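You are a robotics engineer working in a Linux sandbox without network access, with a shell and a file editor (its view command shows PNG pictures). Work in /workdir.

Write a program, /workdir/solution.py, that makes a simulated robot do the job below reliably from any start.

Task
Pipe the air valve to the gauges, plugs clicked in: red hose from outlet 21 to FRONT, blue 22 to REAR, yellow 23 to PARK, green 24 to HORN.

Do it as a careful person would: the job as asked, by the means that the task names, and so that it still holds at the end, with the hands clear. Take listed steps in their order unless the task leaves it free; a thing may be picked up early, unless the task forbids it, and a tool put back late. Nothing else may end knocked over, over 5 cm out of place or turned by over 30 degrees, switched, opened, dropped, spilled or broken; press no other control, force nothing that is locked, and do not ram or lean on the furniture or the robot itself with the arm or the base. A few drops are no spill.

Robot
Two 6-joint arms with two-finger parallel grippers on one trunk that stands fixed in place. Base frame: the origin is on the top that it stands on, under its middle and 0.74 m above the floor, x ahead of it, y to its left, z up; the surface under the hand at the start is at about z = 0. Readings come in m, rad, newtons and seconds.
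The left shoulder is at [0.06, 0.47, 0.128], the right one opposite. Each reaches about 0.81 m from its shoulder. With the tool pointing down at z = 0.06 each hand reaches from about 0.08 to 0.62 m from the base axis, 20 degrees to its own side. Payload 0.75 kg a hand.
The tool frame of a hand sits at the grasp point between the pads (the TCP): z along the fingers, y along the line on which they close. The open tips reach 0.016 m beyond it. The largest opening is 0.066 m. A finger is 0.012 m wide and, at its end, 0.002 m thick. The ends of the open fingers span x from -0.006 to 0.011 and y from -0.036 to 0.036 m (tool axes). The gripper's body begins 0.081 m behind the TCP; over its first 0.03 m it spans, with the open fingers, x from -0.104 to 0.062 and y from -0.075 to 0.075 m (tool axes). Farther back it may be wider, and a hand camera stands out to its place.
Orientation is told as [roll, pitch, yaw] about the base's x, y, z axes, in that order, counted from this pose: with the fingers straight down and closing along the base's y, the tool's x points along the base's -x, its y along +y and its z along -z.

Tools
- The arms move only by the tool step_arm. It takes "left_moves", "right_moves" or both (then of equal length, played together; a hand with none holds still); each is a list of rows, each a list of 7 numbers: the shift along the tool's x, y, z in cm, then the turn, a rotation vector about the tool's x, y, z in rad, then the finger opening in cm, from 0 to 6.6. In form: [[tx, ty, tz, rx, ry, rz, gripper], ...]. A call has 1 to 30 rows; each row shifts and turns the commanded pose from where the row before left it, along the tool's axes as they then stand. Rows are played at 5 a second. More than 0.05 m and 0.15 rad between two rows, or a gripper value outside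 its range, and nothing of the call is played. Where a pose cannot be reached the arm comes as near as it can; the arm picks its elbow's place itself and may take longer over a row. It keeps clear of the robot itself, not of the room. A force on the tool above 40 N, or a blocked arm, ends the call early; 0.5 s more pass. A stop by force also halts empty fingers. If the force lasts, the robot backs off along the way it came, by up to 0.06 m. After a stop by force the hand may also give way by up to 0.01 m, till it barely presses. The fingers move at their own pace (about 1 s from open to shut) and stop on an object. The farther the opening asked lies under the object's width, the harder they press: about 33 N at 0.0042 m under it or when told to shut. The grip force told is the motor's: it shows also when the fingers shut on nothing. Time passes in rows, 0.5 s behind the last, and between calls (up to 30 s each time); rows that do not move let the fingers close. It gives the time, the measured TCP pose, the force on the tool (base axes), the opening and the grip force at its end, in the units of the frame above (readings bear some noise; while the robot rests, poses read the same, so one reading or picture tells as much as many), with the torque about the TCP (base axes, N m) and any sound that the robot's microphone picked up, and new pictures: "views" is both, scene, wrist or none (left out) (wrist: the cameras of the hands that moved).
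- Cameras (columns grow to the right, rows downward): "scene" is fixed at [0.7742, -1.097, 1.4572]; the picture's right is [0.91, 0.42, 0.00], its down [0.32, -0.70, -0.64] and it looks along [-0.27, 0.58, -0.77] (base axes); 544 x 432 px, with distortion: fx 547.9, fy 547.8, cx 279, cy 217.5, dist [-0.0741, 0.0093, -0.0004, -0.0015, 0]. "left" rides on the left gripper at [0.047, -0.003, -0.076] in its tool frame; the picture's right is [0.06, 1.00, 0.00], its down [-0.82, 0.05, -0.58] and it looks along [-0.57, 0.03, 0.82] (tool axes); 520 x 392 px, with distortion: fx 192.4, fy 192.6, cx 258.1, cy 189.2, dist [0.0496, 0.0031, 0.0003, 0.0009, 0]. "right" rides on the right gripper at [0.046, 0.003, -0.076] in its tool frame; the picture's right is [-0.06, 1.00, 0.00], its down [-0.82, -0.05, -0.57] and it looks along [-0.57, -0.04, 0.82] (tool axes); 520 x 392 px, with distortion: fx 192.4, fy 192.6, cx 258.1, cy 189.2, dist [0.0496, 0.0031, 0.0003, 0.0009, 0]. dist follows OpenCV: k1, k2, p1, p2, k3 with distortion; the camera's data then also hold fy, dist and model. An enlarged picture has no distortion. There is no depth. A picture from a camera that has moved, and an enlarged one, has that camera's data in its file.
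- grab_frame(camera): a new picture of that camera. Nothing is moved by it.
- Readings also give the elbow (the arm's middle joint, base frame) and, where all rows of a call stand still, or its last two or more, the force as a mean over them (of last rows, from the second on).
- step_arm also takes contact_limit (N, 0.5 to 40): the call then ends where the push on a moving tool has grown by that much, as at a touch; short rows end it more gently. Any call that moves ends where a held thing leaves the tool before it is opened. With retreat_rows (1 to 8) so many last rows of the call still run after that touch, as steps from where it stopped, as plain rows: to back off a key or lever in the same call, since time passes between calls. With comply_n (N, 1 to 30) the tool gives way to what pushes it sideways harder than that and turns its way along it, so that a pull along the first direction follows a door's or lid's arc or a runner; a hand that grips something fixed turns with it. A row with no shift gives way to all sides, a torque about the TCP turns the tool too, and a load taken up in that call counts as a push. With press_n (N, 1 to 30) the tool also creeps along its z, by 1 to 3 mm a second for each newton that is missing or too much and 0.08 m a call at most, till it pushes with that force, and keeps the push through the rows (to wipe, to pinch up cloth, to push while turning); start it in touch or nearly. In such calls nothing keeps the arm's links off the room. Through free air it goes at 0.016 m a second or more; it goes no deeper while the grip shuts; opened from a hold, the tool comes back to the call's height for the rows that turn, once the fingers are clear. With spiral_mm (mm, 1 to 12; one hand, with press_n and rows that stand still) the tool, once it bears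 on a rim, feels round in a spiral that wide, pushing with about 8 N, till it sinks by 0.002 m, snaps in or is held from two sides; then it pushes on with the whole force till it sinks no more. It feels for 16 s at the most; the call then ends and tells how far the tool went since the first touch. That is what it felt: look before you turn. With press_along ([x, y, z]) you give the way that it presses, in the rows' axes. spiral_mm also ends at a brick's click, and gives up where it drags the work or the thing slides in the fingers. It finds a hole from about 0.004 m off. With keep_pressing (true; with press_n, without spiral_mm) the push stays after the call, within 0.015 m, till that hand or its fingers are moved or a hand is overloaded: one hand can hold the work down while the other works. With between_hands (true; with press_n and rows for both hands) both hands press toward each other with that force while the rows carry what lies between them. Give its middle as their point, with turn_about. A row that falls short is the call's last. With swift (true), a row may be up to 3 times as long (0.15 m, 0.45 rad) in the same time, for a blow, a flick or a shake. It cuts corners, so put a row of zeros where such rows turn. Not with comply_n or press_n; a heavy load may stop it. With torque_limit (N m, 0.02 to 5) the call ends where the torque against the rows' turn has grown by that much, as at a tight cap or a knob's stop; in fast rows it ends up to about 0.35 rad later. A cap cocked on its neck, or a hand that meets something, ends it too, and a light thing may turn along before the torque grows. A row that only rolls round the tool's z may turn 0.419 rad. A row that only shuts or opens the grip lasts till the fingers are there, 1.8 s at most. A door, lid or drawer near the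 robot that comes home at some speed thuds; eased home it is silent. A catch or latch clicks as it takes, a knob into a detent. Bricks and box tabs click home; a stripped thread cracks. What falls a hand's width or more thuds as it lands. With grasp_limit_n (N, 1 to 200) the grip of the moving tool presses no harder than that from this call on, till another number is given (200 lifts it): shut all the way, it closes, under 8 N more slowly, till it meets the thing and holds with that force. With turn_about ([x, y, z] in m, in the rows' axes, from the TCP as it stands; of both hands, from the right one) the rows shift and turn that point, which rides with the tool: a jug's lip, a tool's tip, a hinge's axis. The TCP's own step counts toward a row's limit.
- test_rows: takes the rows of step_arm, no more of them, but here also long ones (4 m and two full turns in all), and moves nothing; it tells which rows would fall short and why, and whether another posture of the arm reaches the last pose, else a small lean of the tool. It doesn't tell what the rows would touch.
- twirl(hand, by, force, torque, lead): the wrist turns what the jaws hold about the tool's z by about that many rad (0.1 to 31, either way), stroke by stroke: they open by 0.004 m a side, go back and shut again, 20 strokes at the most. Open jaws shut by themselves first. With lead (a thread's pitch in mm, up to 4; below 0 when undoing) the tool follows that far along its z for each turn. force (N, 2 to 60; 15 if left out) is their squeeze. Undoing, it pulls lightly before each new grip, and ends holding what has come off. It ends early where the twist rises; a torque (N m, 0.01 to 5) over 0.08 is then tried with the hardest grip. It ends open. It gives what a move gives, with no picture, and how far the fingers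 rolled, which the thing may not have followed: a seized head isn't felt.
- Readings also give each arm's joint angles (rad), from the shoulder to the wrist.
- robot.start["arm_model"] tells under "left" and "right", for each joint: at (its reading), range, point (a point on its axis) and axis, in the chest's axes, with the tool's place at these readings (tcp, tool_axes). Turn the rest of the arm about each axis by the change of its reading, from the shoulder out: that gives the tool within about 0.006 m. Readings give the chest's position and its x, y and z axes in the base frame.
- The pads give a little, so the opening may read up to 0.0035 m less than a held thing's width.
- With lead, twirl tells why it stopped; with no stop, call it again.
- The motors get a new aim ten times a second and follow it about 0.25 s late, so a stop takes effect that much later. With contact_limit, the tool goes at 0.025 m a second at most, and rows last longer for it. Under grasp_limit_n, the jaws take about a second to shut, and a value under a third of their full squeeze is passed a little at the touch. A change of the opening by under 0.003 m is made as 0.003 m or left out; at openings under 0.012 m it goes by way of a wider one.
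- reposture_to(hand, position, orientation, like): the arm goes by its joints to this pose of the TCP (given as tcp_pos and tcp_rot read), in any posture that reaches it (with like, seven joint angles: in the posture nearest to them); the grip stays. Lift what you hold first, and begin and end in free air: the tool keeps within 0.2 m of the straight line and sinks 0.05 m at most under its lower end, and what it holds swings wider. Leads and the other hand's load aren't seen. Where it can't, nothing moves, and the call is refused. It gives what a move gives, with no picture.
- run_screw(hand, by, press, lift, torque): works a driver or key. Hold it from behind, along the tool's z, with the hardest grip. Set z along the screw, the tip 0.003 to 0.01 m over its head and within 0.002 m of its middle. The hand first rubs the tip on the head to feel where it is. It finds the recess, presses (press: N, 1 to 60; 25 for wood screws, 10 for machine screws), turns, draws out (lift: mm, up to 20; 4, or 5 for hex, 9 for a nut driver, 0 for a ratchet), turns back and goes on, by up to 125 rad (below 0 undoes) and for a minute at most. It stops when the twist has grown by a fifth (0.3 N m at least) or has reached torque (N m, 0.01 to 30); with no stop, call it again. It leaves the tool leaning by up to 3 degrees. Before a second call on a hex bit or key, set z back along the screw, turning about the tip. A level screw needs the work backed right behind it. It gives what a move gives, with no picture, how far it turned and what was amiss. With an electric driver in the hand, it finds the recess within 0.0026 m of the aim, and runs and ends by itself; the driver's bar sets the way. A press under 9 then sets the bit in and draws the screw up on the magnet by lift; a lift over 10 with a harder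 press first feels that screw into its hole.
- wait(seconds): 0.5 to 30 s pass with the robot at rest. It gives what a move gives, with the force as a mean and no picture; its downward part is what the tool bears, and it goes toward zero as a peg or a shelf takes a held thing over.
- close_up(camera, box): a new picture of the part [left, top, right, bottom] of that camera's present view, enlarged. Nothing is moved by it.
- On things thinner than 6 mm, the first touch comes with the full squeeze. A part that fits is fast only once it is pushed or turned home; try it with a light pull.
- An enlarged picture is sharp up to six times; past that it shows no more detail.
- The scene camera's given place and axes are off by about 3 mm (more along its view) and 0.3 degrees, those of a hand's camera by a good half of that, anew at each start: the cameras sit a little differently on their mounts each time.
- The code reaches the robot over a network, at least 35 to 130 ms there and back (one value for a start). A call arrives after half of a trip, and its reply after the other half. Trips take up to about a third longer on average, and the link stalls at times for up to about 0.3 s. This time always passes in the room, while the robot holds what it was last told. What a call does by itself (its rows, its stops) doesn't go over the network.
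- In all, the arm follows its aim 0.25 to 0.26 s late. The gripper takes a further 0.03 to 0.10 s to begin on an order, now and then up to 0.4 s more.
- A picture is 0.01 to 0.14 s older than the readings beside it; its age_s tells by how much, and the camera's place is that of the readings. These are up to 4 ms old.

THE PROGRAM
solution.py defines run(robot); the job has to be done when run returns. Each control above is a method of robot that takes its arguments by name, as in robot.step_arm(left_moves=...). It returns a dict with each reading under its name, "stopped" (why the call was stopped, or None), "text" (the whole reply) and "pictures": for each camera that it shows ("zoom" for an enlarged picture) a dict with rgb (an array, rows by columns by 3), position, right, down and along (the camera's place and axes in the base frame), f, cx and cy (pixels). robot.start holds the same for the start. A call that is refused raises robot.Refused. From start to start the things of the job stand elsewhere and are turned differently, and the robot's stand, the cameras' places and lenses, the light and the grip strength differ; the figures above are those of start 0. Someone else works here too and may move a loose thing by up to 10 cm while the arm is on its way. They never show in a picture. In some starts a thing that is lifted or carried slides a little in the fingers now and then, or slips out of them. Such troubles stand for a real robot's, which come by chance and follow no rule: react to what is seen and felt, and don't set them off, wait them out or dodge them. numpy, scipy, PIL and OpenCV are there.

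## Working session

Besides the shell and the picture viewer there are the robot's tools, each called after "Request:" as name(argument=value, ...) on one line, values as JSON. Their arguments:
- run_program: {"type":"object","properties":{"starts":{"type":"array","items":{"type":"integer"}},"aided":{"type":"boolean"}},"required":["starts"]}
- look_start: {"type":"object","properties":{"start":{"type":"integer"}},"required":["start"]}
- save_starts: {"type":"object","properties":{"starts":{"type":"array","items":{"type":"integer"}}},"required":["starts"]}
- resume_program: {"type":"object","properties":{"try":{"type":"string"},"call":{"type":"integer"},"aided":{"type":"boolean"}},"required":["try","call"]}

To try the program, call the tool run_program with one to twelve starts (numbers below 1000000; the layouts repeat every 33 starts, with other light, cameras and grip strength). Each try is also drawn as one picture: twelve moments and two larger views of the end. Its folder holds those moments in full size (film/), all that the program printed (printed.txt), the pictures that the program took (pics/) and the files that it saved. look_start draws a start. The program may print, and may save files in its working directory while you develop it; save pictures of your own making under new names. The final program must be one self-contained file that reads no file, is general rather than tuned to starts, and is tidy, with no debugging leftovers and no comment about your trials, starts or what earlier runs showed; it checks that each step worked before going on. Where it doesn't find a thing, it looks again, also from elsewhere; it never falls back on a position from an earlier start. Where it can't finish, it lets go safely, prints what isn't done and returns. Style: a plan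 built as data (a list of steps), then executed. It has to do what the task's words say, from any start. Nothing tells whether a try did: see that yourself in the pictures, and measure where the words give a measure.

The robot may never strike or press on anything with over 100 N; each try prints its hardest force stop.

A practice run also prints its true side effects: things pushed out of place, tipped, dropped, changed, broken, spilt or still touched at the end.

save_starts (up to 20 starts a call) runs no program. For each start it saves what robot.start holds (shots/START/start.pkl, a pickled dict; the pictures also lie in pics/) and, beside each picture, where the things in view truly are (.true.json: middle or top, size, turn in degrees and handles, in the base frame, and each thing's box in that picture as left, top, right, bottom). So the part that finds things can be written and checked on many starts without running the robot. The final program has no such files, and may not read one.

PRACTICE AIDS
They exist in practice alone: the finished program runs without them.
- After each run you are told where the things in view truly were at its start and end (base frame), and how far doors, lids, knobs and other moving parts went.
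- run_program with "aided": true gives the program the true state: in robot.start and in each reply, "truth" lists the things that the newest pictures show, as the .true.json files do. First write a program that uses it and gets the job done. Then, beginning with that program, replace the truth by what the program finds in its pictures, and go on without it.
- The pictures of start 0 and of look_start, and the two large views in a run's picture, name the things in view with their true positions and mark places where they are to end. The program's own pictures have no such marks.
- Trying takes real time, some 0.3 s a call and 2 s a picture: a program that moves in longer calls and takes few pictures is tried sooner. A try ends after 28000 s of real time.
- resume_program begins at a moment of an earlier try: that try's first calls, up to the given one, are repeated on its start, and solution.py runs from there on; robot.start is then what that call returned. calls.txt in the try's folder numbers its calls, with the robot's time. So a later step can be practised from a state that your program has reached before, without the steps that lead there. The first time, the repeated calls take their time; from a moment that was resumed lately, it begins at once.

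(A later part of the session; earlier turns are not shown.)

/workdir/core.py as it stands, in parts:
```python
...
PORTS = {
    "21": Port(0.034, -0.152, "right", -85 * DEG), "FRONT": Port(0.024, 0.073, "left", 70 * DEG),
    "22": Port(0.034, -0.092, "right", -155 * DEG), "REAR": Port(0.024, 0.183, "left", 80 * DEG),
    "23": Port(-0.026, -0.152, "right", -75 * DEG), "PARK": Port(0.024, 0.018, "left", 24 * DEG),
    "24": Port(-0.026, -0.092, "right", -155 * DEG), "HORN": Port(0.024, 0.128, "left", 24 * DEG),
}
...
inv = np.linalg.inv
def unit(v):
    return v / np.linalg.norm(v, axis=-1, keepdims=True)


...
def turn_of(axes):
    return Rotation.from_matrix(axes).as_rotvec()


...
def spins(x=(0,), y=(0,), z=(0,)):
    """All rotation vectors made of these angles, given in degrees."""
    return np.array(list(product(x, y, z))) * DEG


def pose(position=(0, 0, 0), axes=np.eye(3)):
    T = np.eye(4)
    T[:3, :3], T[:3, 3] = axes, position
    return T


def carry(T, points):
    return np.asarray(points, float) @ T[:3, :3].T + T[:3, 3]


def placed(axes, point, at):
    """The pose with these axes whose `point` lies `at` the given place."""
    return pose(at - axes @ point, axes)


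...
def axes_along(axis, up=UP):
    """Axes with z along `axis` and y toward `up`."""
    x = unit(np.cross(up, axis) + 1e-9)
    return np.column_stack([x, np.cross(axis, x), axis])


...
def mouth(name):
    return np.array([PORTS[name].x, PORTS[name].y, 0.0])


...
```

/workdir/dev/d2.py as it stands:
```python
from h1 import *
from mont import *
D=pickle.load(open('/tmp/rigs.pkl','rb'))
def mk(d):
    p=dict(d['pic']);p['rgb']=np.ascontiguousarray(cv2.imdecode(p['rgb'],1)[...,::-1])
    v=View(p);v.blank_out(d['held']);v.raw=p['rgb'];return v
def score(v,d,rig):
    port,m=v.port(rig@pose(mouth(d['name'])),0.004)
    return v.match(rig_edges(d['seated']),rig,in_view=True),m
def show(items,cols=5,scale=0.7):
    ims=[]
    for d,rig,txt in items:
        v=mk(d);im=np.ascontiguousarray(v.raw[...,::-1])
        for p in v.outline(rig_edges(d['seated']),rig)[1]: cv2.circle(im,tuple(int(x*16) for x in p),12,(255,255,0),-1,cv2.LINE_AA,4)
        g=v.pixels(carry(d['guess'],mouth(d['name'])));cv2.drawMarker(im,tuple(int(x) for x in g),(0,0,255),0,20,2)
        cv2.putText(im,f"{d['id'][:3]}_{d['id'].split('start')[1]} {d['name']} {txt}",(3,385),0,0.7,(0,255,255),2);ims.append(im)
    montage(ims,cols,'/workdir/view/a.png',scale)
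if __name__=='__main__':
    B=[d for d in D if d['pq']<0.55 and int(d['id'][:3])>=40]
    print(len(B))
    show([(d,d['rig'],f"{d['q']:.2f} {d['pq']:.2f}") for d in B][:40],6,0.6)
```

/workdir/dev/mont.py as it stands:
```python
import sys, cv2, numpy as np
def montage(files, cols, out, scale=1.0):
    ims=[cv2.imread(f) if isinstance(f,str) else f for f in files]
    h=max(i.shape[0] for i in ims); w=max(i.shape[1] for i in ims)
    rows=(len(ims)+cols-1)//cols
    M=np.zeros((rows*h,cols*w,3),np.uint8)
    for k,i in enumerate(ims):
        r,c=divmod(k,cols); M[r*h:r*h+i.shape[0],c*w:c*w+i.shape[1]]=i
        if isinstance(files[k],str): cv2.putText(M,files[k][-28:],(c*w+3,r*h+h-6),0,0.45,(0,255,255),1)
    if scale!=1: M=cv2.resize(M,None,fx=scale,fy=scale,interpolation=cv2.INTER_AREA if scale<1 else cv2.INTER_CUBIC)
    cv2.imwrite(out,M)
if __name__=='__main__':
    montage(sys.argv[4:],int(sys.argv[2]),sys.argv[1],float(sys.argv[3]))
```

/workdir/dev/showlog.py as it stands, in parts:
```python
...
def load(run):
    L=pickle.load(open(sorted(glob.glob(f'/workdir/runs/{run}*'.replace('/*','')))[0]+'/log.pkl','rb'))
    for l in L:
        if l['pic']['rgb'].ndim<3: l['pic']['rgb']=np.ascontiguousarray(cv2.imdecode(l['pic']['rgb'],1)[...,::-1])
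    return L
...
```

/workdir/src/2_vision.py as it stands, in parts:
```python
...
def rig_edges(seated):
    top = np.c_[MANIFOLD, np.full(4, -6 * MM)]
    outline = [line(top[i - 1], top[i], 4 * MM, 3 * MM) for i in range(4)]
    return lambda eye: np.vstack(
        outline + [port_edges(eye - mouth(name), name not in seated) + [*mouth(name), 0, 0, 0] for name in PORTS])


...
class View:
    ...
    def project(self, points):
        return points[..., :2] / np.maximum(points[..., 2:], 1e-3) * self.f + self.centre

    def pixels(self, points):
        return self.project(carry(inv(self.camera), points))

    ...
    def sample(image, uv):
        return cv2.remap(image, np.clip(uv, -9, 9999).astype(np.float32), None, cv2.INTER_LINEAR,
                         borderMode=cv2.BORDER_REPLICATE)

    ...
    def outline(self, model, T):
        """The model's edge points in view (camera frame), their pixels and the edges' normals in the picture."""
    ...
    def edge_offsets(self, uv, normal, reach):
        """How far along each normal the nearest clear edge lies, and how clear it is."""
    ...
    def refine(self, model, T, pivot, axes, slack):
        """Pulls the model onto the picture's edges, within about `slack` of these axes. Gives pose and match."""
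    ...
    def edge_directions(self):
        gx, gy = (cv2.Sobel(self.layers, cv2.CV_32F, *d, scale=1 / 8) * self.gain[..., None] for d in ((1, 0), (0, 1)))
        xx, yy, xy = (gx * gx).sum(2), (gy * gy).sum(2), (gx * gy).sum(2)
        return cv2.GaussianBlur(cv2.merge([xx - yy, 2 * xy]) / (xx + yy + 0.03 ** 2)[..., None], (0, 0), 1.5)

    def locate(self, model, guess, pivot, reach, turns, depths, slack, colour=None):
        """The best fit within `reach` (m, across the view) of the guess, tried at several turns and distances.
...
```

View /workdir/view/a.png

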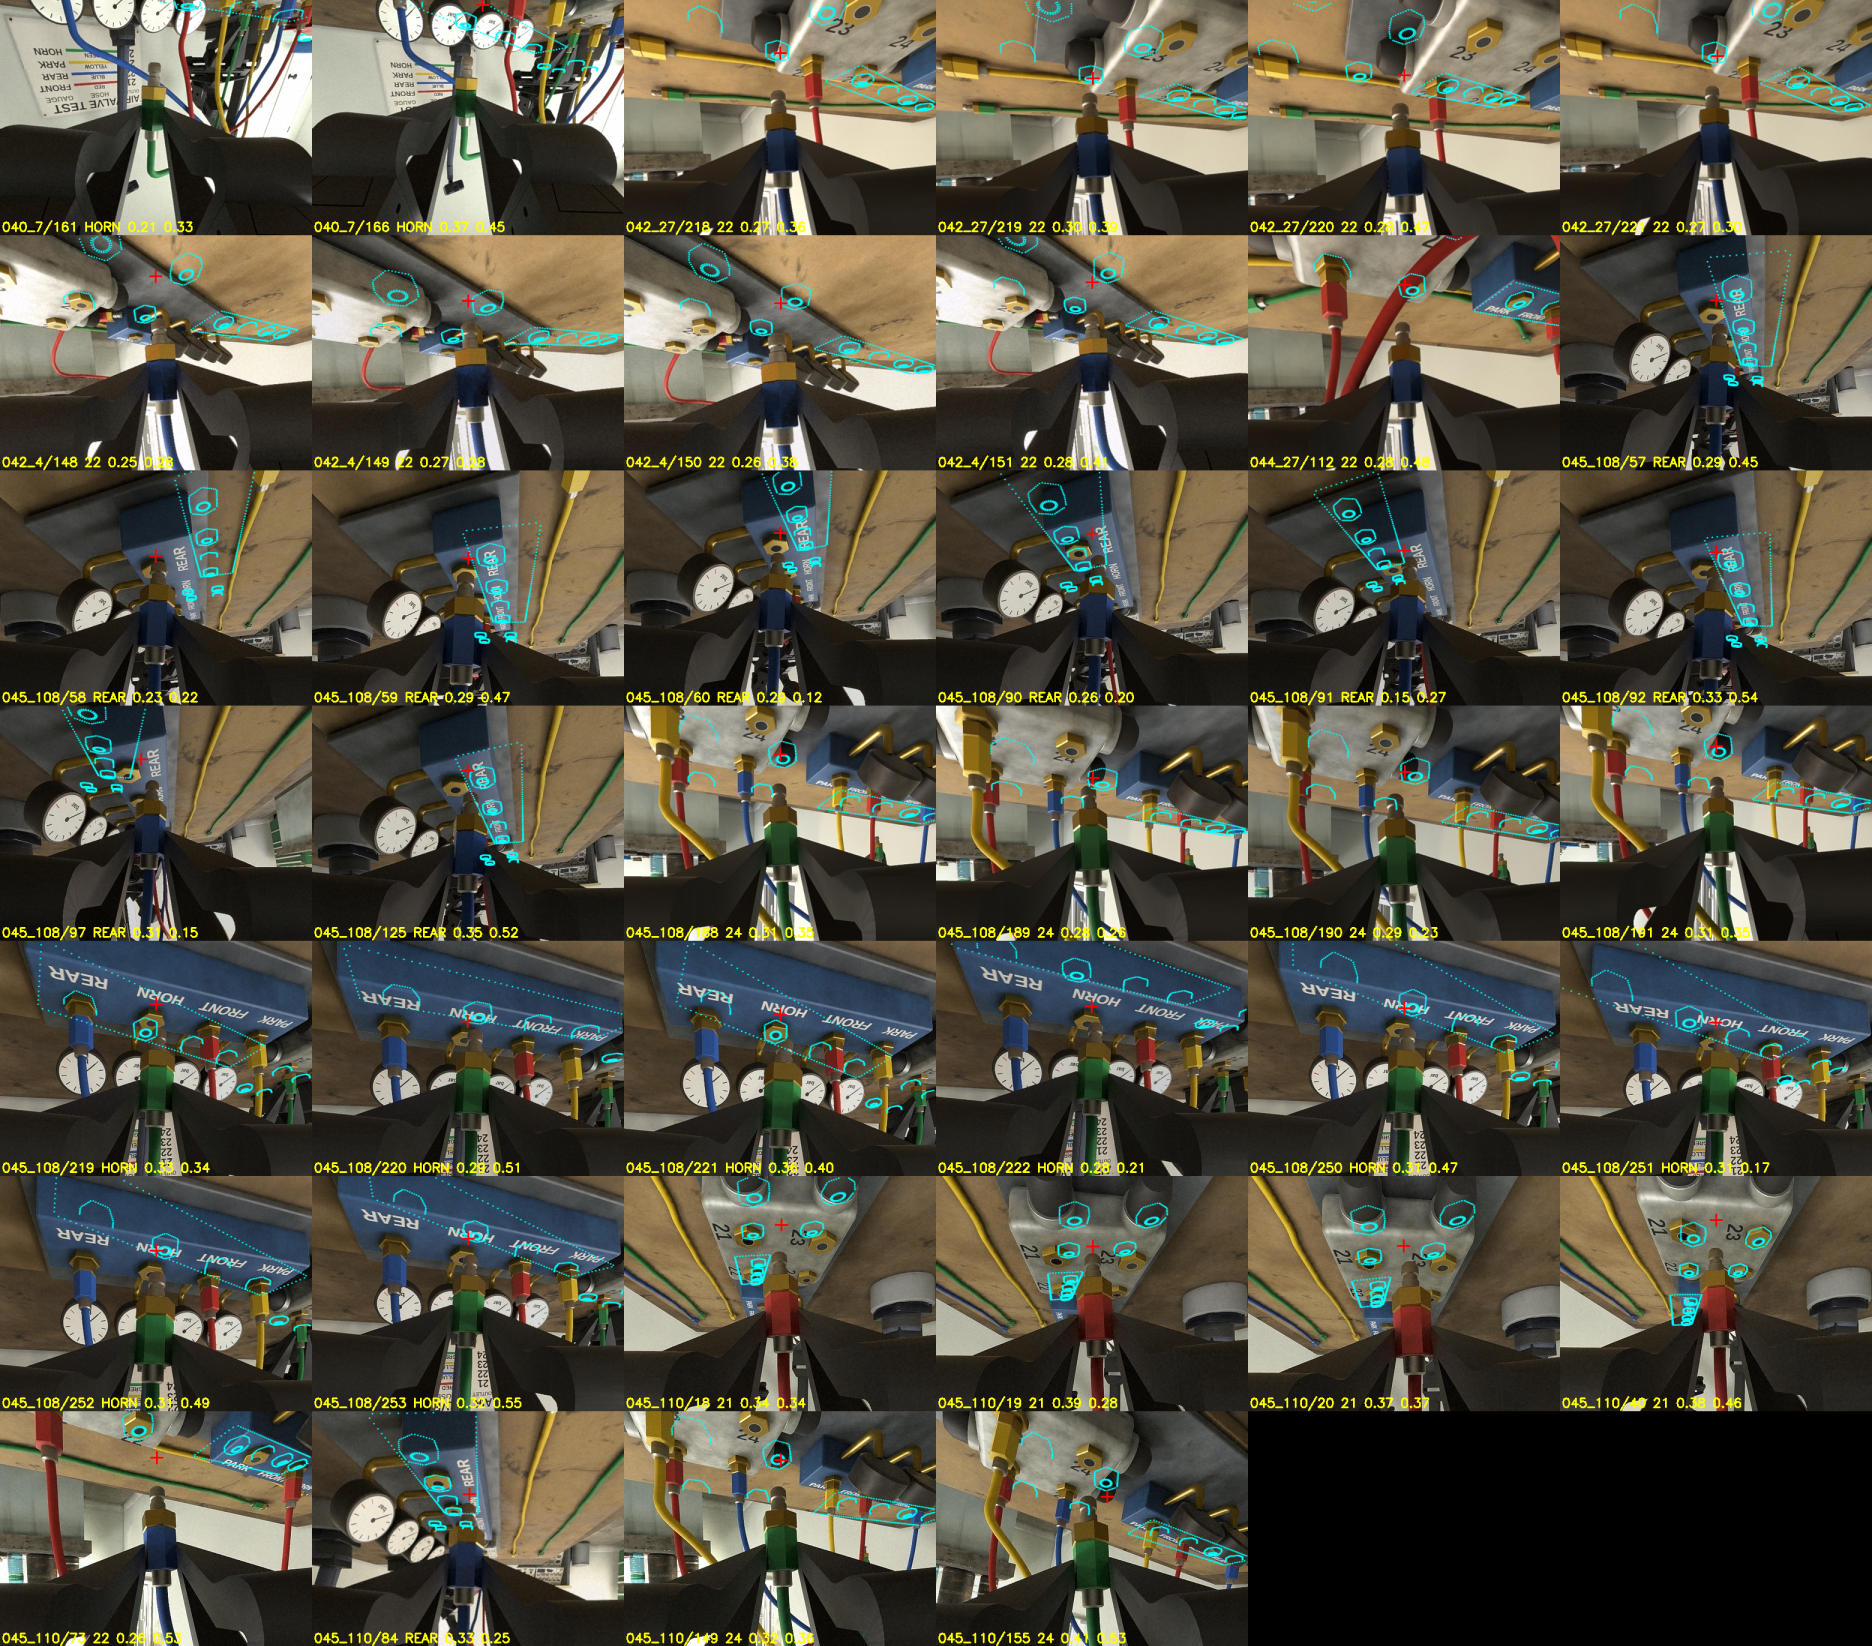

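```bash
cd /workdir/dev && cat > d3.py <<'EOF'
from d2 import *
import multiprocessing as mp
cv2.setNumThreads(1)
E=(0,-3,3,-6,6)
def v1(v,d):
    model=rig_edges(d['seated']);pivot=mouth(d['name'])
    g,_=v.locate(model,d['guess'],pivot,0.04,spins(z=E),np.geomspace(0.7,1.5,19),0.1)
    g,_=v.locate(model,g,pivot,0.008,spins(E,E,E[:3]),(1,),0.1)
    return v.locate(model,g,pivot,0.012,spins(),np.linspace(0.94,1.06,7),0.005)[0]
def v2(v,d):
    # anchor on a port
    model=rig_edges(d['seated']);pivot=mouth(d['name'])
    p,_=v.locate(port_edges,d['guess']@pose(pivot),np.zeros(3),0.04,spins(z=(0,-6,6)),np.geomspace(0.7,1.5,13),0.05,'yellow')
    g=placed(d['guess'][:3,:3],pivot,p[:3,3])
    g,_=v.locate(model,g,pivot,0.004,spins(E,E,E),(1,),0.1)
    return v.locate(model,g,pivot,0.006,spins(),np.linspace(0.94,1.06,7),0.005)[0]
def v3(v,d):
    model=rig_edges(d['seated']);pivot=mouth(d['name'])
    g,_=v.locate(model,d['guess'],pivot,0.04,spins(z=E),np.geomspace(0.7,1.5,19),0.1,'yellow')
    g,_=v.locate(model,g,pivot,0.008,spins(E,E,E[:3]),(1,),0.1)
    return v.locate(model,g,pivot,0.012,spins(),np.linspace(0.94,1.06,7),0.005)[0]
def one(d):
    v=mk(d);o={'old':(d['rig'],*score(v,d,d['rig']),0)}
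    for f in (v1,v2,v3):
        t=time.time();r=f(v,d);o[f.__name__]=(r,*score(v,d,r),time.time()-t)
    return o
if __name__=='__main__':
    B=[d for d in D if int(d['id'][:3])>=40 and not d['id'].startswith(('040_start7/16','042_start27/2','042_start4/1'))]
    with mp.Pool(2) as p: R=p.map(one,B)
    pickle.dump((B,R),open('/tmp/d3.pkl','wb'))
    for k in R[0]:
        a=np.array([r[k][1:] for r in R]);print(k,len(a),'ok',np.sum(a[:,:2].max(1)>=0.48),'port>.6',np.sum(a[:,1]>0.6),a.mean(0))
EOF
timeout 570 python d3.py
```

```text
(no output)
```

```bash
cd /workdir/dev && sed -i "s/^    with mp.Pool(2) as p: R=p.map(one,B)/    B=[d for i,d in enumerate(B) if d['pq']<0.6 or i%6==0];R=[]\n    for d in B: R.append(one(d));print(d['id'],d['name'],*[f'{k} {r[1]:.2f} {r[2]:.2f} {r[3]:.1f}s |' for k,r in R[-1].items()],flush=True)/" d3.py && OMP_NUM_THREADS=1 OPENBLAS_NUM_THREADS=1 timeout 570 python d3.py
```

```text
040_start14/195 21 old 0.33 0.88 0.0s | v1 0.33 0.88 3.6s | v2 0.33 0.88 2.5s | v3 0.33 0.88 3.4s |
040_start14/286 23 old 0.23 0.29 0.0s | v1 0.53 0.83 2.7s | v2 0.35 0.42 1.8s | v3 0.54 0.84 2.7s |
040_start19/28 21 old 0.28 0.88 0.0s | v1 0.29 0.88 3.0s | v2 0.14 0.43 2.0s | v3 0.31 0.00 3.2s |
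040_start24/71 FRONT old 0.51 0.76 0.0s | v1 0.50 0.75 3.6s | v2 0.51 0.76 2.2s | v3 0.50 0.76 3.1s |
040_start24/230 HORN old 0.79 0.89 0.0s | v1 0.62 0.87 3.8s | v2 0.51 0.56 2.5s | v3 0.80 0.90 4.0s |
040_start7/26 21 old 0.25 0.74 0.0s | v1 0.25 0.73 3.5s | v2 0.14 0.44 2.1s | v3 0.25 0.73 2.9s |
040_start7/130 24 old 0.46 0.84 0.0s | v1 0.46 0.84 3.2s | v2 0.33 0.50 1.7s | v3 0.32 0.62 3.4s |
042_start10/77 22 old 0.71 0.72 0.0s | v1 0.71 0.73 3.6s | v2 0.27 0.33 2.4s | v3 0.24 0.00 3.8s |
042_start27/36 FRONT old 0.50 0.76 0.0s | v1 0.50 0.77 3.3s | v2 0.36 0.66 2.2s | v3 0.51 0.75 2.9s |
044_start19/94 REAR old 0.35 0.80 0.0s | v1 0.36 0.80 2.8s | v2 0.27 0.37 2.2s | v3 0.28 0.00 3.0s |
044_start27/112 22 old 0.67 0.50 0.0s | v1 0.67 0.50 3.4s | v2 0.32 0.49 2.2s | v3 0.38 0.00 3.4s |
044_start27/196 23 old 0.61 0.86 0.0s | v1 0.62 0.85 2.8s | v2 0.38 0.44 2.1s | v3 0.62 0.86 2.8s |
044_start4/113 23 old 0.64 0.86 0.0s | v1 0.64 0.86 2.8s | v2 0.41 0.00 1.6s | v3 0.64 0.86 3.1s |
045_start100/60 REAR old 0.31 0.80 0.0s | v1 0.31 0.80 3.0s | v2 0.31 0.80 2.0s | v3 0.31 0.80 2.8s |
045_start100/113 24 old 0.37 0.60 0.0s | v1 0.37 0.61 2.8s | v2 0.30 0.29 1.7s | v3 0.39 0.69 2.9s |
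045_start102/27 FRONT old 0.53 0.75 0.0s | v1 0.53 0.76 3.1s | v2 0.53 0.76 2.5s | v3 0.53 0.77 3.4s |
045_start105/57 REAR old 0.39 0.78 0.0s | v1 0.40 0.78 3.0s | v2 0.40 0.78 2.1s | v3 0.34 0.78 3.0s |
045_start108/27 FRONT old 0.60 0.78 0.0s | v1 0.60 0.78 3.2s | v2 0.28 0.00 2.0s | v3 0.60 0.78 3.1s |
045_start108/57 REAR old 0.29 0.46 0.0s | v1 0.28 0.46 2.9s | v2 0.28 0.72 1.7s | v3 0.24 0.33 2.5s |
045_start108/58 REAR old 0.23 0.21 0.0s | v1 0.34 0.00 2.0s | v2 0.23 0.28 1.5s | v3 0.34 0.00 2.2s |
045_start108/59 REAR old 0.28 0.46 0.0s | v1 0.33 0.36 2.1s | v2 0.28 0.33 1.7s | v3 0.24 0.00 2.2s |
045_start108/60 REAR old 0.30 0.10 0.0s | v1 0.30 0.11 2.3s | v2 0.31 0.61 1.6s | v3 0.30 0.61 2.5s |
045_start108/79 22 old 0.41 0.64 0.0s | v1 0.81 0.86 2.8s | v2 0.27 0.00 1.9s | v3 0.32 0.00 3.4s |
045_start108/80 22 old 0.31 0.61 0.0s | v1 0.35 0.00 3.6s | v2 0.31 0.32 1.7s | v3 0.32 0.00 2.9s |
045_start108/90 REAR old 0.26 0.00 0.0s | v1 0.37 0.00 2.4s | v2 0.26 0.71 1.9s | v3 0.24 0.00 2.6s |
045_start108/91 REAR old 0.15 0.24 0.0s | v1 0.30 0.33 2.5s | v2 0.25 0.36 2.2s | v3 0.23 0.29 2.6s |
045_start108/92 REAR old 0.32 0.54 0.0s | v1 0.37 0.36 2.7s | v2 0.23 0.42 1.9s | v3 0.33 0.31 2.9s |
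045_start108/97 REAR old 0.17 0.19 0.0s | v1 0.36 0.04 3.2s | v2 0.30 0.51 2.1s | v3 0.40 0.00 2.7s |
045_start108/125 REAR old 0.36 0.51 0.0s | v1 0.43 0.00 2.5s | v2 0.26 0.63 1.8s | v3 0.30 0.27 2.9s |
045_start108/188 24 old 0.33 0.36 0.0s | v1 0.31 0.00 3.2s | v2 0.30 0.00 1.8s | v3 0.35 0.28 3.1s |
045_start108/189 24 old 0.29 0.26 0.0s | v1 0.34 0.00 2.8s | v2 0.29 0.41 1.6s | v3 0.35 0.40 2.5s |
045_start108/190 24 old 0.32 0.00 0.0s | v1 0.32 0.23 2.8s | v2 0.32 0.00 2.4s | v3 0.32 0.00 3.1s |
045_start108/191 24 old 0.33 0.37 0.0s | v1 0.34 0.00 2.9s | v2 0.34 0.00 2.1s | v3 0.40 0.68 2.9s |
045_start108/219 HORN old 0.34 0.34 0.0s | v1 0.34 0.35 3.6s | v2 0.57 0.47 2.3s | v3 0.43 0.00 3.8s |
045_start108/220 HORN old 0.37 0.00 0.0s | v1 0.33 0.00 3.4s | v2 0.40 0.45 2.3s | v3 0.39 0.27 3.2s |
045_start108/221 HORN old 0.36 0.39 0.0s | v1 0.36 0.00 3.5s | v2 0.41 0.51 2.3s | v3 0.45 0.60 3.9s |
045_start108/222 HORN old 0.34 0.21 0.0s | v1 0.47 0.39 3.3s | v2 0.56 0.51 2.2s | v3 0.52 0.54 3.7s |
045_start108/250 HORN old 0.36 0.00 0.0s | v1 0.40 0.54 3.6s | v2 0.45 0.39 2.0s | v3 0.34 0.36 3.9s |
045_start108/251 HORN old 0.32 0.00 0.0s | v1 0.31 0.26 3.2s | v2 0.40 0.44 1.9s | v3 0.36 0.27 3.0s |
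045_start108/252 HORN old 0.37 0.00 0.0s | v1 0.37 0.00 3.3s | v2 0.44 0.40 1.9s | v3 0.35 0.36 3.6s |
045_start108/253 HORN old 0.38 0.53 0.0s | v1 0.34 0.00 3.4s | v2 0.46 0.46 2.0s | v3 0.39 0.00 3.6s |
045_start110/18 21 old 0.35 0.34 0.0s | v1 0.35 0.31 3.5s | v2 0.24 0.55 1.9s | v3 0.36 0.76 2.9s |
045_start110/19 21 old 0.39 0.29 0.0s | v1 0.37 0.34 3.2s | v2 0.18 0.52 2.0s | v3 0.36 0.49 2.8s |
045_start110/20 21 old 0.36 0.36 0.0s | v1 0.39 0.37 3.6s | v2 0.38 0.00 2.2s | v3 0.33 0.69 3.4s |
045_start110/21 21 old 0.35 0.00 0.0s | v1 0.41 0.32 3.0s | v2 0.27 0.41 1.9s | v3 0.32 0.57 2.9s |
045_start110/40 21 old 0.37 0.44 0.0s | v1 0.35 0.23 3.3s | v2 0.24 0.26 2.1s | v3 0.38 0.00 3.5s |
045_start110/73 22 old 0.35 0.00 0.0s | v1 0.43 0.57 3.4s | v2 0.43 0.51 2.1s | v3 0.39 0.00 3.4s |
045_start110/83 REAR old 0.37 0.00 0.0s | v1 0.38 0.00 3.0s | v2 0.36 0.73 2.0s | v3 0.31 0.35 2.9s |
045_start110/84 REAR old 0.33 0.00 0.0s | v1 0.41 0.26 2.8s | v2 0.32 0.77 2.2s | v3 0.33 0.00 3.0s |
045_start110/149 24 old 0.33 0.37 0.0s | v1 0.31 0.36 3.6s | v2 0.31 0.51 2.1s | v3 0.34 0.51 3.3s |
045_start110/150 24 old 0.38 0.57 0.0s | v1 0.37 0.59 3.3s | v2 0.31 0.42 1.9s | v3 0.38 0.00 3.1s |
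045_start110/155 24 old 0.21 0.00 0.0s | v1 0.47 0.81 3.2s | v2 0.33 0.51 2.0s | v3 0.31 0.01 2.8s |
045_start110/157 24 old 0.22 0.36 0.0s | v1 0.37 0.00 2.9s | v2 0.34 0.52 1.7s | v3 0.35 0.49 2.9s |
045_start111/59 FRONT old 0.52 0.69 0.0s | v1 0.52 0.68 3.0s | v2 0.52 0.68 2.3s | v3 0.48 0.68 3.2s |
045_start111/162 HORN old 0.77 0.87 0.0s | v1 0.78 0.87 3.3s | v2 0.34 0.00 2.1s | v3 0.78 0.87 3.5s |
045_start114/89 PARK old 0.77 0.86 0.0s | v1 0.78 0.86 3.6s | v2 0.78 0.86 2.6s | v3 0.78 0.86 3.9s |
045_start115/58 REAR old 0.46 0.79 0.0s | v1 0.46 0.79 2.9s | v2 0.30 0.36 2.1s | v3 0.32 0.36 2.6s |
old 57 ok 27 port>.6 22 [0.39 0.45 0.  ]
v1 57 ok 27 port>.6 23 [0.43 0.45 3.09]
v2 57 ok 27 port>.6 14 [0.35 0.45 2.04]
v3 57 ok 27 port>.6 22 [0.39 0.41 3.1 ]
```

```bash
cd /workdir/dev && cat > d4.py <<'EOF'
from d2 import *
B,R=pickle.load(open('/tmp/d3.pkl','rb'))
it=[]
for k,ver in (('045_start108/57','v2'),('045_start108/90','v2'),('045_start108/222','v2'),('045_start108/191','v3'),('045_start110/18','v3'),('045_start110/84','v2'),('045_start105/57','old'),('045_start100/60','old'),('045_start108/79','v1')):
    i=[d['id'] for d in B].index(k);it.append((B[i],R[i][ver][0],ver));d=B[i]
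    print(k,(carry(R[i][ver][0],mouth(d['name']))-carry(d['guess'],mouth(d['name'])))*1000,np.degrees(turn_of(R[i][ver][0][:3,:3]@d['guess'][:3,:3].T)))
show(it,3,1.2)
EOF
python d4.py; cd ..; head -60 runs/045_start108/trace.txt | cut -c1-170
```

```text
045_start108/57 [-4.58 -7.15  9.46] [-1.36  6.02  5.79]
045_start108/90 [-11.89  -7.18  11.84] [2.07 9.09 6.32]
045_start108/222 [  0.08 -53.83   8.95] [2.96 4.17 7.81]
045_start108/191 [ -9.82 -17.77 -10.1 ] [1.46 3.98 0.69]
045_start110/18 [23.17  8.16 11.11] [-2.88 -1.13 -4.96]
045_start110/84 [-25.82   2.6   -8.51] [2.04 1.   1.36]
045_start105/57 [-3.23 -3.43  5.75] [-0.33  3.43  1.39]
045_start100/60 [8.99 2.23 7.78] [-1.    0.87 -0.87]
045_start108/79 [ -7.49  -8.77 -11.76] [2.49 4.7  1.05]
0 STEP lay_down  call 0
0 STEP survey  call 0
1     moved right [-0.4 -0.7 -1.3]
1     moved left [ 1.6  0.8 -6.7]
4     moved right [-1.7  3.  -2.6]
4     moved left [2.3 1.1 7.2]
4     pic 3 rig q 0.45 d [-17.9  -0.5   1.4] rot [ 2.7  1.2 -7.9]
4     pic 3 rig q 0.45 d [-0.  0.  0.] rot [-0.  -0.2 -0. ]
4     pic 3 rig q 0.45 d [-0.  0. -0.] rot [ 0.  0. -0.]
4     pic 3 rig q 0.43 d [ 1.8 -2.6  1.4] rot [1.4 2.6 1.7]
4     pic 3 rig q 0.43 d [0. 0. 0.] rot [-0.   0.2  0. ]
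4     pic 3 rig q 0.43 d [-0.  0. -0.] rot [-0. -0.  0.]
4 STEP pick_up red ['21', 'FRONT'] call 6
4 STEP find red ['21', 'FRONT'] call 6
14     moved right [-2.7 -0.1 -3.7]
14     moved left [ 1.  -0.1 -2.2]
14     pic 5 plug q 0.76 d [-1.  -7.1  9.2] rot [94.  -0.8 -0.6]
14     pic 5 plug q 0.76 d [-0.   0.1 -0.1] rot [ 0. -0.  0.]
14     pic 5 plug q 0.46 d [-0.  -0.9 -1.2] rot [-4.5 -0.1  0.2]
22     moved right [-1.7  0.1 -1.8]
22     moved left [ 0.2  0.4 -2.2]
22     pic 7 plug q 0.71 d [0.9 2.  6.8] rot [   3.9 -119.6 -122.3]
22     pic 7 plug q 0.71 d [0.2 0.7 1.7] rot [-3.  -0.5  0.5]
22     pic 7 plug q 0.48 d [-0.   0.7  0.4] rot [-0.1 -0.1  0. ]
31     moved right [-1.3  0.2 -0.9]
31     moved left [-0.1  0.7 -2. ]
31   found {'21': (array([ 164.1, -223.8,  -31.5]), array([-0. , -1. , -0.1])), 'FRONT': (array([124.1, 291.5, -31.5]), array([-0.1,  1. , -0. ]))}
31 STEP take red 21 call 13
33     moved right [-1.8 -1.4  1. ]
33     pic 8 plug q 0.71 d [ -9.5  -5.8 -11.6] rot [-1.4 -1.   0.4]
35     moved right [2.1 2.1 5.4]
35     pic 9 plug q 0.76 d [-1.4 -2.2 -1. ] rot [-0.4  0.4 -0.3]
39   settled [ 0.4 -0.  -1. ] 0.2
42     moved right [2.4 2.1 8.8]
43     pic 10 plug q 0.73 d [ 0.7 -5.2  1.5] rot [-1.4  0.  -0.9]
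43     pic 11 plug q 0.67 d [0.  0.3 0.6] rot [ 1.8 -0.2  0. ]
43   held [20.7 -0.5 23.8] 51.5 off [-0.9 -2.3 -4.7] w 0.0154
43   gripped right z 0.022 F [-0.8 -0.3  7.9]
43 STEP take red FRONT call 22
47     moved left [0.6 1.9 3.3]
47     pic 12 plug q 0.60 d [11.6 12.6 -3.5] rot [ 7.7 -3.   1.5]
49     moved left [-0.2 -1.8  2.4]
49     pic 13 plug q 0.68 d [ 1.5 -2.   0. ] rot [-1.1 -1.1 -0.6]
53   settled [-0.2 -1.9 -0.1] 0.2
56     moved left [ 1.6 -3.5  7.9]
58     pic 14 plug q 0.67 d [-0.1  2.5  2.3] rot [0.7 0.9 0.1]
58     pic 15 plug q 0.59 d [ 0.1 -0.3  0.7] rot [-0.5 -0.2  0.1]
58   held [19.1  0.1 21.3] 52.3 off [ 0.2 -2.8 -1.9] w 0.0154
58   gripped left z 0.0287 F [ 2.1 -4.1 10.3]
64     moved right [ 1.8 -0.8 -1.7]
64     moved left [ 2.4  4.3 -5.1]
64 STEP bring  call 32
68     moved right [0.5 0.5 4.3]
68     moved left [1.9 3.1 5.1]
68 STEP enter 21 call 33
68     pic 16 plug q 0.72 d [-0.2 -0.5 -0.7] rot [-3.8 -0.6  0.5]
68     pic 17 plug q 0.64 d [-0.1 -0.  -0.2] rot [ 0.2  0.1 -0. ]
68   held [21.5 -0.5 22.6] 55.2 off [-0.8 -1.8 -4.3] w 0.0154
70     moved right [-0.4  2.6  2.9]
70     pic 18 rig q 0.34 d [11.9  1.9  1.9] rot [ 0.4 -2.8 -7.2]
```

View /workdir/view/a.png

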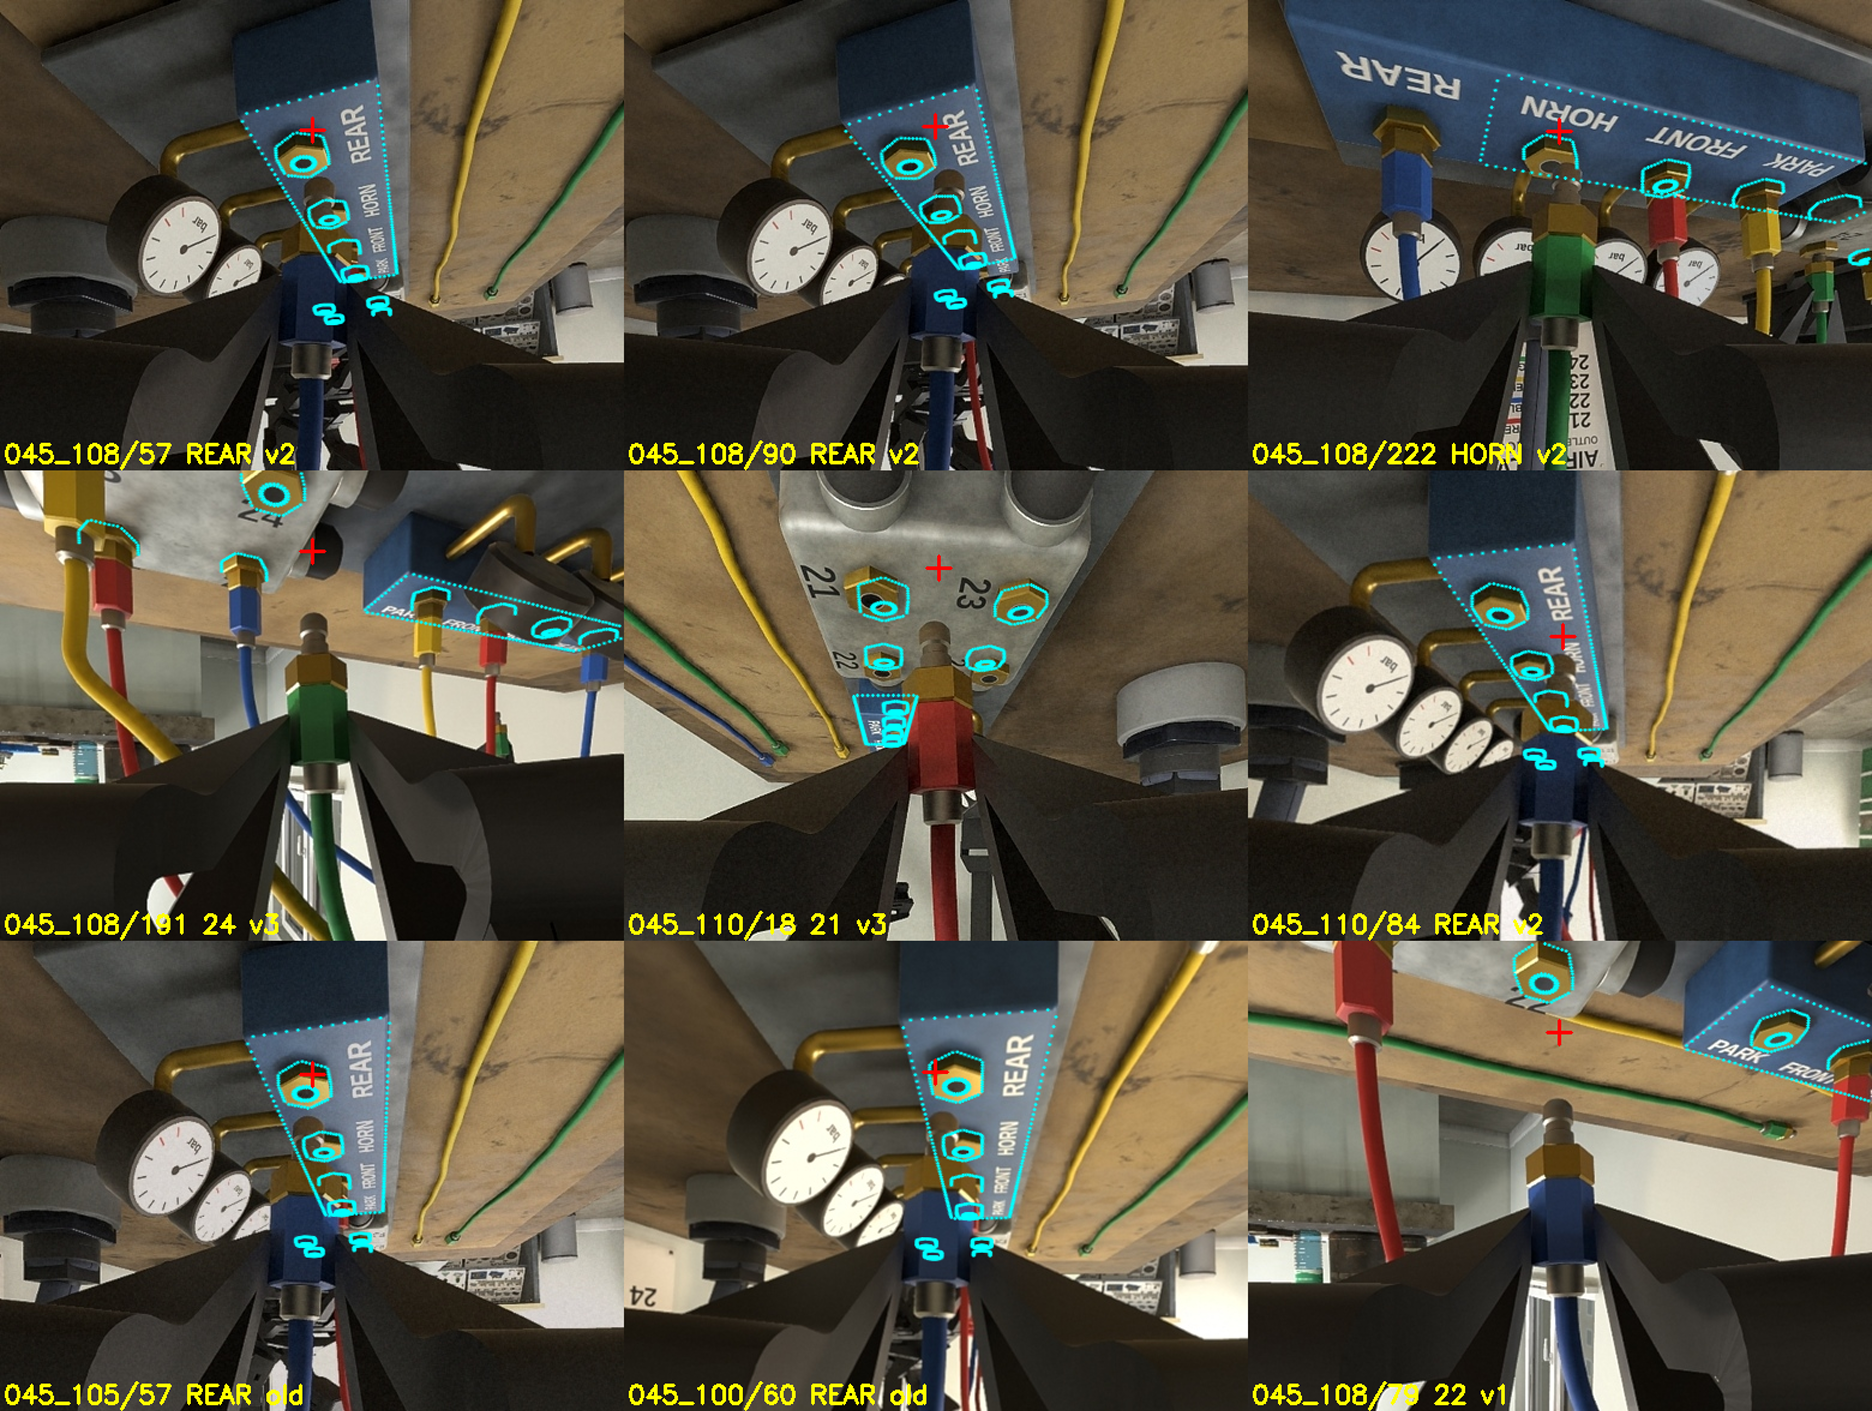

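```bash
cd /workdir/dev && cat > d5.py <<'EOF'
from d2 import *
cv2.setNumThreads(1)
def hits(v,model,T):
    pts,uv,normal,total=v.outline(model,T)
    if len(uv)<20: return np.zeros(1),np.ones(1),np.ones(1)
    off,st=v.edge_offsets(uv,normal,2)
    return st*np.exp(-(off/1.2)**2),np.linalg.norm(pts,axis=1),v.sample(v.gain,uv[None])[0]>0
def wmatch(v,model,T,p=2):
    h,z,g=hits(v,model,T);w=g/z**p
    return np.sum(h*w)/max(np.sum(w),1e-9)
def anchors(v,guess,reach=0.045):
    out=[]
    ray=unit(guess[:3,3]-v.camera[:3,3]);A=axes_along(ray)
    for x,y in product((-1,0,1),repeat=2):
        g=pose(A@np.array([x,y,0])*reach*2/3)@guess
        p,m=v.locate(port_edges,g,np.zeros(3),reach/3,spins(),np.geomspace(0.7,1.4,9),0.1)
        if m>0.45: out.append((m,p))
    out.sort(key=lambda o:-o[0]);keep=[]
    for m,p in out:
        if all(np.linalg.norm(v.pixels(p[:3,3])-v.pixels(q[:3,3]))>10 for _,q in keep): keep.append((m,p))
    return keep
ROT=Rotation.from_rotvec(spins(*[np.arange(-12,13,2)]*3)).as_matrix()
def spin_search(v,field,model,T,pivot,n=3):
    C=inv(v.camera)@T;e=model(inv(C)[:3,3]);P=e[:,:3]-pivot
    o=[]
    pts=np.einsum('ij,rjk,nk->rni',C[:3,:3],ROT,P,optimize=True)+carry(C,pivot)
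    base=carry(C,e[:,:3]);uv0=v.project(base);al=unit(v.project(base+1e-4*e[:,3:]@C[:3,:3].T)-uv0+1e-9);nr=al@[[0,1],[-1,0]]
    w=np.c_[nr**2@[1,-1],2*nr.prod(1)]/np.linalg.norm(base,axis=1)[:,None]
    f=cv2.remap(field,np.clip(v.project(pts),-9,9999).astype(np.float32),None,cv2.INTER_LINEAR)
    s=np.einsum('rnc,nc->r',f,w)
    return [placed(T[:3,:3]@ROT[i],pivot,carry(T,pivot)) for i in np.argsort(-s)[:n]]
def hyps(d):
    v=mk(d);name=d['name'];model=rig_edges(d['seated']);g=d['guess'];H=[]
    field=cv2.GaussianBlur(v.edge_directions(),(0,0),1.5)
    A=anchors(v,g@pose(mouth(name)))
    for m,p in A[:4]:
        for n in PORTS:
            if n not in d['seated'] and np.linalg.norm(carry(g,mouth(n))-p[:3,3])<0.055:
                for T in spin_search(v,field,model,placed(g[:3,:3],mouth(n),p[:3,3]),mouth(n)):
                    T,_=v.refine(model,T,mouth(n),T[:3,:3],0.1)
                    H.append(dict(T=T,am=m,n=n))
    H.append(dict(T=d['rig'],am=0,n='old'))
    for h in H:
        h['w']=[wmatch(v,model,h['T'],p) for p in (0,1,2)];h['pm']=score(v,d,h['T'])[1]
    return H
if __name__=='__main__':
    B=[d for d in D if int(d['id'][:3])>=40 and not d['id'].startswith(('040_start7/16','042_start27/2','042_start4/1'))]
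    B=[d for i,d in enumerate(B) if d['pq']<0.6 or i%6==0];R=[]
    for d in B:
        t=time.time();H=hyps(d);R.append(H);H.sort(key=lambda h:-h['w'][1]);b=H[0]
        far=[h for h in H if np.linalg.norm(carry(h['T'],mouth(d['name']))-carry(b['T'],mouth(d['name'])))>0.02]
        print(d['id'],d['name'],len(H),b['n'],np.array(b['w']),f"am {b['am']:.2f} pm {b['pm']:.2f}",'2nd',np.array(far[0]['w']) if far else '',f'{time.time()-t:.1f}s',flush=True)
    pickle.dump((B,R),open('/tmp/d5.pkl','wb'))
    show([(d,H[0]['T'],f"{H[0]['w'][1]:.2f}") for d,H in zip(B,R) if d['pq']<0.6][:42],6,0.6)
EOF
OMP_NUM_THREADS=1 OPENBLAS_NUM_THREADS=1 timeout 570 python d5.py
```

```text
040_start14/195 21 16 21 [0.79 0.82 0.84] am 0.90 pm 0.88 2nd [0.36 0.4  0.43] 4.1s
040_start14/286 23 10 23 [0.56 0.63 0.69] am 0.87 pm 0.84 2nd [0.6  0.58 0.54] 2.9s
040_start19/28 21 16 21 [0.83 0.84 0.84] am 0.86 pm 0.88 2nd [0.33 0.32 0.3 ] 4.5s
040_start24/71 FRONT 19 old [0.76 0.78 0.79] am 0.00 pm 0.76 2nd [0.61 0.67 0.72] 4.7s
040_start24/230 HORN 10 HORN [0.8  0.81 0.82] am 0.89 pm 0.89 2nd [0.59 0.6  0.61] 2.5s
040_start7/26 21 16 21 [0.8 0.8 0.8] am 0.74 pm 0.73 2nd [0.46 0.42 0.39] 4.1s
040_start7/130 24 4 old [0.46 0.54 0.62] am 0.00 pm 0.84 2nd  1.6s
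042_start10/77 22 4 22 [0.71 0.72 0.73] am 0.74 pm 0.73 2nd  1.7s
042_start27/36 FRONT 7 FRONT [0.79 0.79 0.79] am 0.77 pm 0.76 2nd [0.45 0.47 0.49] 2.5s
044_start19/94 REAR 13 HORN [0.6  0.67 0.73] am 0.70 pm 0.80 2nd [0.4  0.38 0.37] 3.7s
044_start27/112 22 4 22 [0.67 0.65 0.63] am 0.49 pm 0.51 2nd  1.8s
044_start27/196 23 10 23 [0.62 0.66 0.71] am 0.87 pm 0.85 2nd [0.42 0.42 0.42] 2.6s
044_start4/113 23 13 24 [0.64 0.69 0.74] am 0.84 pm 0.87 2nd [0.42 0.4  0.38] 3.4s
045_start100/60 REAR 4 old [0.67 0.73 0.76] am 0.00 pm 0.80 2nd  1.7s
045_start100/113 24 7 24 [0.48 0.56 0.64] am 0.85 pm 0.83 2nd [0.33 0.31 0.29] 2.0s
045_start102/27 FRONT 16 FRONT [0.77 0.78 0.79] am 0.76 pm 0.75 2nd [0.69 0.71 0.73] 3.9s
045_start105/57 REAR 13 REAR [0.76 0.78 0.79] am 0.78 pm 0.78 2nd [0.59 0.54 0.48] 3.6s
045_start108/27 FRONT 16 old [0.74 0.75 0.76] am 0.00 pm 0.78 2nd [0.71 0.73 0.75] 4.4s
045_start108/57 REAR 16 REAR [0.54 0.63 0.69] am 0.71 pm 0.72 2nd [0.46 0.45 0.42] 4.0s
045_start108/58 REAR 4 HORN [0.25 0.25 0.26] am 0.54 pm 0.22 2nd [0.23 0.21 0.2 ] 1.9s
045_start108/59 REAR 10 REAR [0.42 0.4  0.39] am 0.47 pm 0.52 2nd [0.34 0.34 0.34] 3.1s
045_start108/60 REAR 13 REAR [0.54 0.63 0.7 ] am 0.59 pm 0.61 2nd [0.42 0.41 0.37] 3.4s
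045_start108/79 22 4 22 [0.55 0.55 0.54] am 0.50 pm 0.83 2nd  1.6s
045_start108/80 22 4 22 [0.54 0.53 0.52] am 0.52 pm 0.82 2nd  2.0s
045_start108/90 REAR 16 REAR [0.56 0.66 0.73] am 0.73 pm 0.76 2nd [0.4  0.42 0.44] 4.1s
045_start108/91 REAR 7 REAR [0.53 0.65 0.74] am 0.58 pm 0.61 2nd [0.36 0.38 0.39] 2.1s
045_start108/92 REAR 7 HORN [0.39 0.42 0.43] am 0.57 pm 0.53 2nd [0.41 0.39 0.38] 2.1s
045_start108/97 REAR 10 REAR [0.5  0.47 0.44] am 0.73 pm 0.53 2nd [0.4  0.39 0.38] 2.7s
045_start108/125 REAR 16 REAR [0.54 0.65 0.72] am 0.69 pm 0.71 2nd [0.43 0.44 0.45] 4.1s
045_start108/188 24 10 24 [0.53 0.59 0.65] am 0.79 pm 0.79 2nd [0.35 0.36 0.36] 2.6s
045_start108/189 24 7 24 [0.48 0.57 0.65] am 0.84 pm 0.84 2nd [0.37 0.36 0.34] 2.2s
045_start108/190 24 7 24 [0.51 0.57 0.62] am 0.85 pm 0.85 2nd [0.32 0.33 0.34] 2.2s
045_start108/191 24 4 24 [0.38 0.38 0.37] am 0.53 pm 0.48 2nd [0.33 0.32 0.3 ] 1.4s
045_start108/219 HORN 7 HORN [0.66 0.68 0.69] am 0.64 pm 0.64 2nd [0.43 0.44 0.46] 1.9s
045_start108/220 HORN 1 old [0.37 0.36 0.34] am 0.00 pm 0.00 2nd  1.0s
045_start108/221 HORN 10 HORN [0.69 0.71 0.73] am 0.58 pm 0.61 2nd [0.47 0.46 0.46] 2.4s
045_start108/222 HORN 4 HORN [0.37 0.34 0.33] am 0.49 pm 0.33 2nd [0.34 0.33 0.32] 1.4s
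045_start108/250 HORN 4 HORN [0.42 0.39 0.36] am 0.48 pm 0.41 2nd [0.36 0.34 0.32] 1.5s
045_start108/251 HORN 1 old [0.33 0.28 0.23] am 0.00 pm 0.00 2nd  1.1s
045_start108/252 HORN 1 old [0.37 0.34 0.32] am 0.00 pm 0.00 2nd  1.2s
045_start108/253 HORN 1 old [0.38 0.35 0.32] am 0.00 pm 0.53 2nd  1.1s
045_start110/18 21 19 21 [0.67 0.74 0.78] am 0.86 pm 0.87 2nd [0.42 0.44 0.47] 5.0s
045_start110/19 21 19 21 [0.56 0.66 0.74] am 0.86 pm 0.86 2nd [0.45 0.41 0.38] 4.9s
045_start110/20 21 19 21 [0.57 0.66 0.73] am 0.86 pm 0.87 2nd [0.36 0.34 0.32] 4.8s
045_start110/21 21 19 22 [0.6  0.69 0.76] am 0.85 pm 0.89 2nd [0.41 0.44 0.47] 4.8s
045_start110/40 21 22 23 [0.7  0.75 0.79] am 0.87 pm 0.88 2nd [0.44 0.46 0.48] 5.1s
045_start110/73 22 4 22 [0.78 0.79 0.79] am 0.76 pm 0.74 2nd  1.7s
045_start110/83 REAR 7 REAR [0.81 0.8  0.79] am 0.73 pm 0.74 2nd [0.4  0.36 0.33] 2.4s
045_start110/84 REAR 16 HORN [0.81 0.81 0.81] am 0.55 pm 0.77 2nd [0.44 0.47 0.49] 3.9s
045_start110/149 24 4 24 [0.52 0.57 0.62] am 0.73 pm 0.71 2nd [0.33 0.31 0.29] 1.5s
045_start110/150 24 10 24 [0.53 0.59 0.65] am 0.82 pm 0.82 2nd [0.39 0.37 0.35] 2.8s
045_start110/155 24 7 24 [0.62 0.65 0.69] am 0.85 pm 0.83 2nd [0.39 0.39 0.39] 2.2s
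045_start110/157 24 7 24 [0.57 0.62 0.67] am 0.82 pm 0.84 2nd [0.41 0.43 0.44] 2.3s
045_start111/59 FRONT 16 HORN [0.64 0.67 0.7 ] am 0.62 pm 0.69 2nd [0.64 0.66 0.67] 4.2s
045_start111/162 HORN 4 HORN [0.78 0.79 0.79] am 0.88 pm 0.87 2nd  1.8s
045_start114/89 PARK 4 PARK [0.78 0.79 0.8 ] am 0.85 pm 0.85 2nd  1.7s
045_start115/58 REAR 7 HORN [0.69 0.7  0.72] am 0.78 pm 0.79 2nd  2.4s
```

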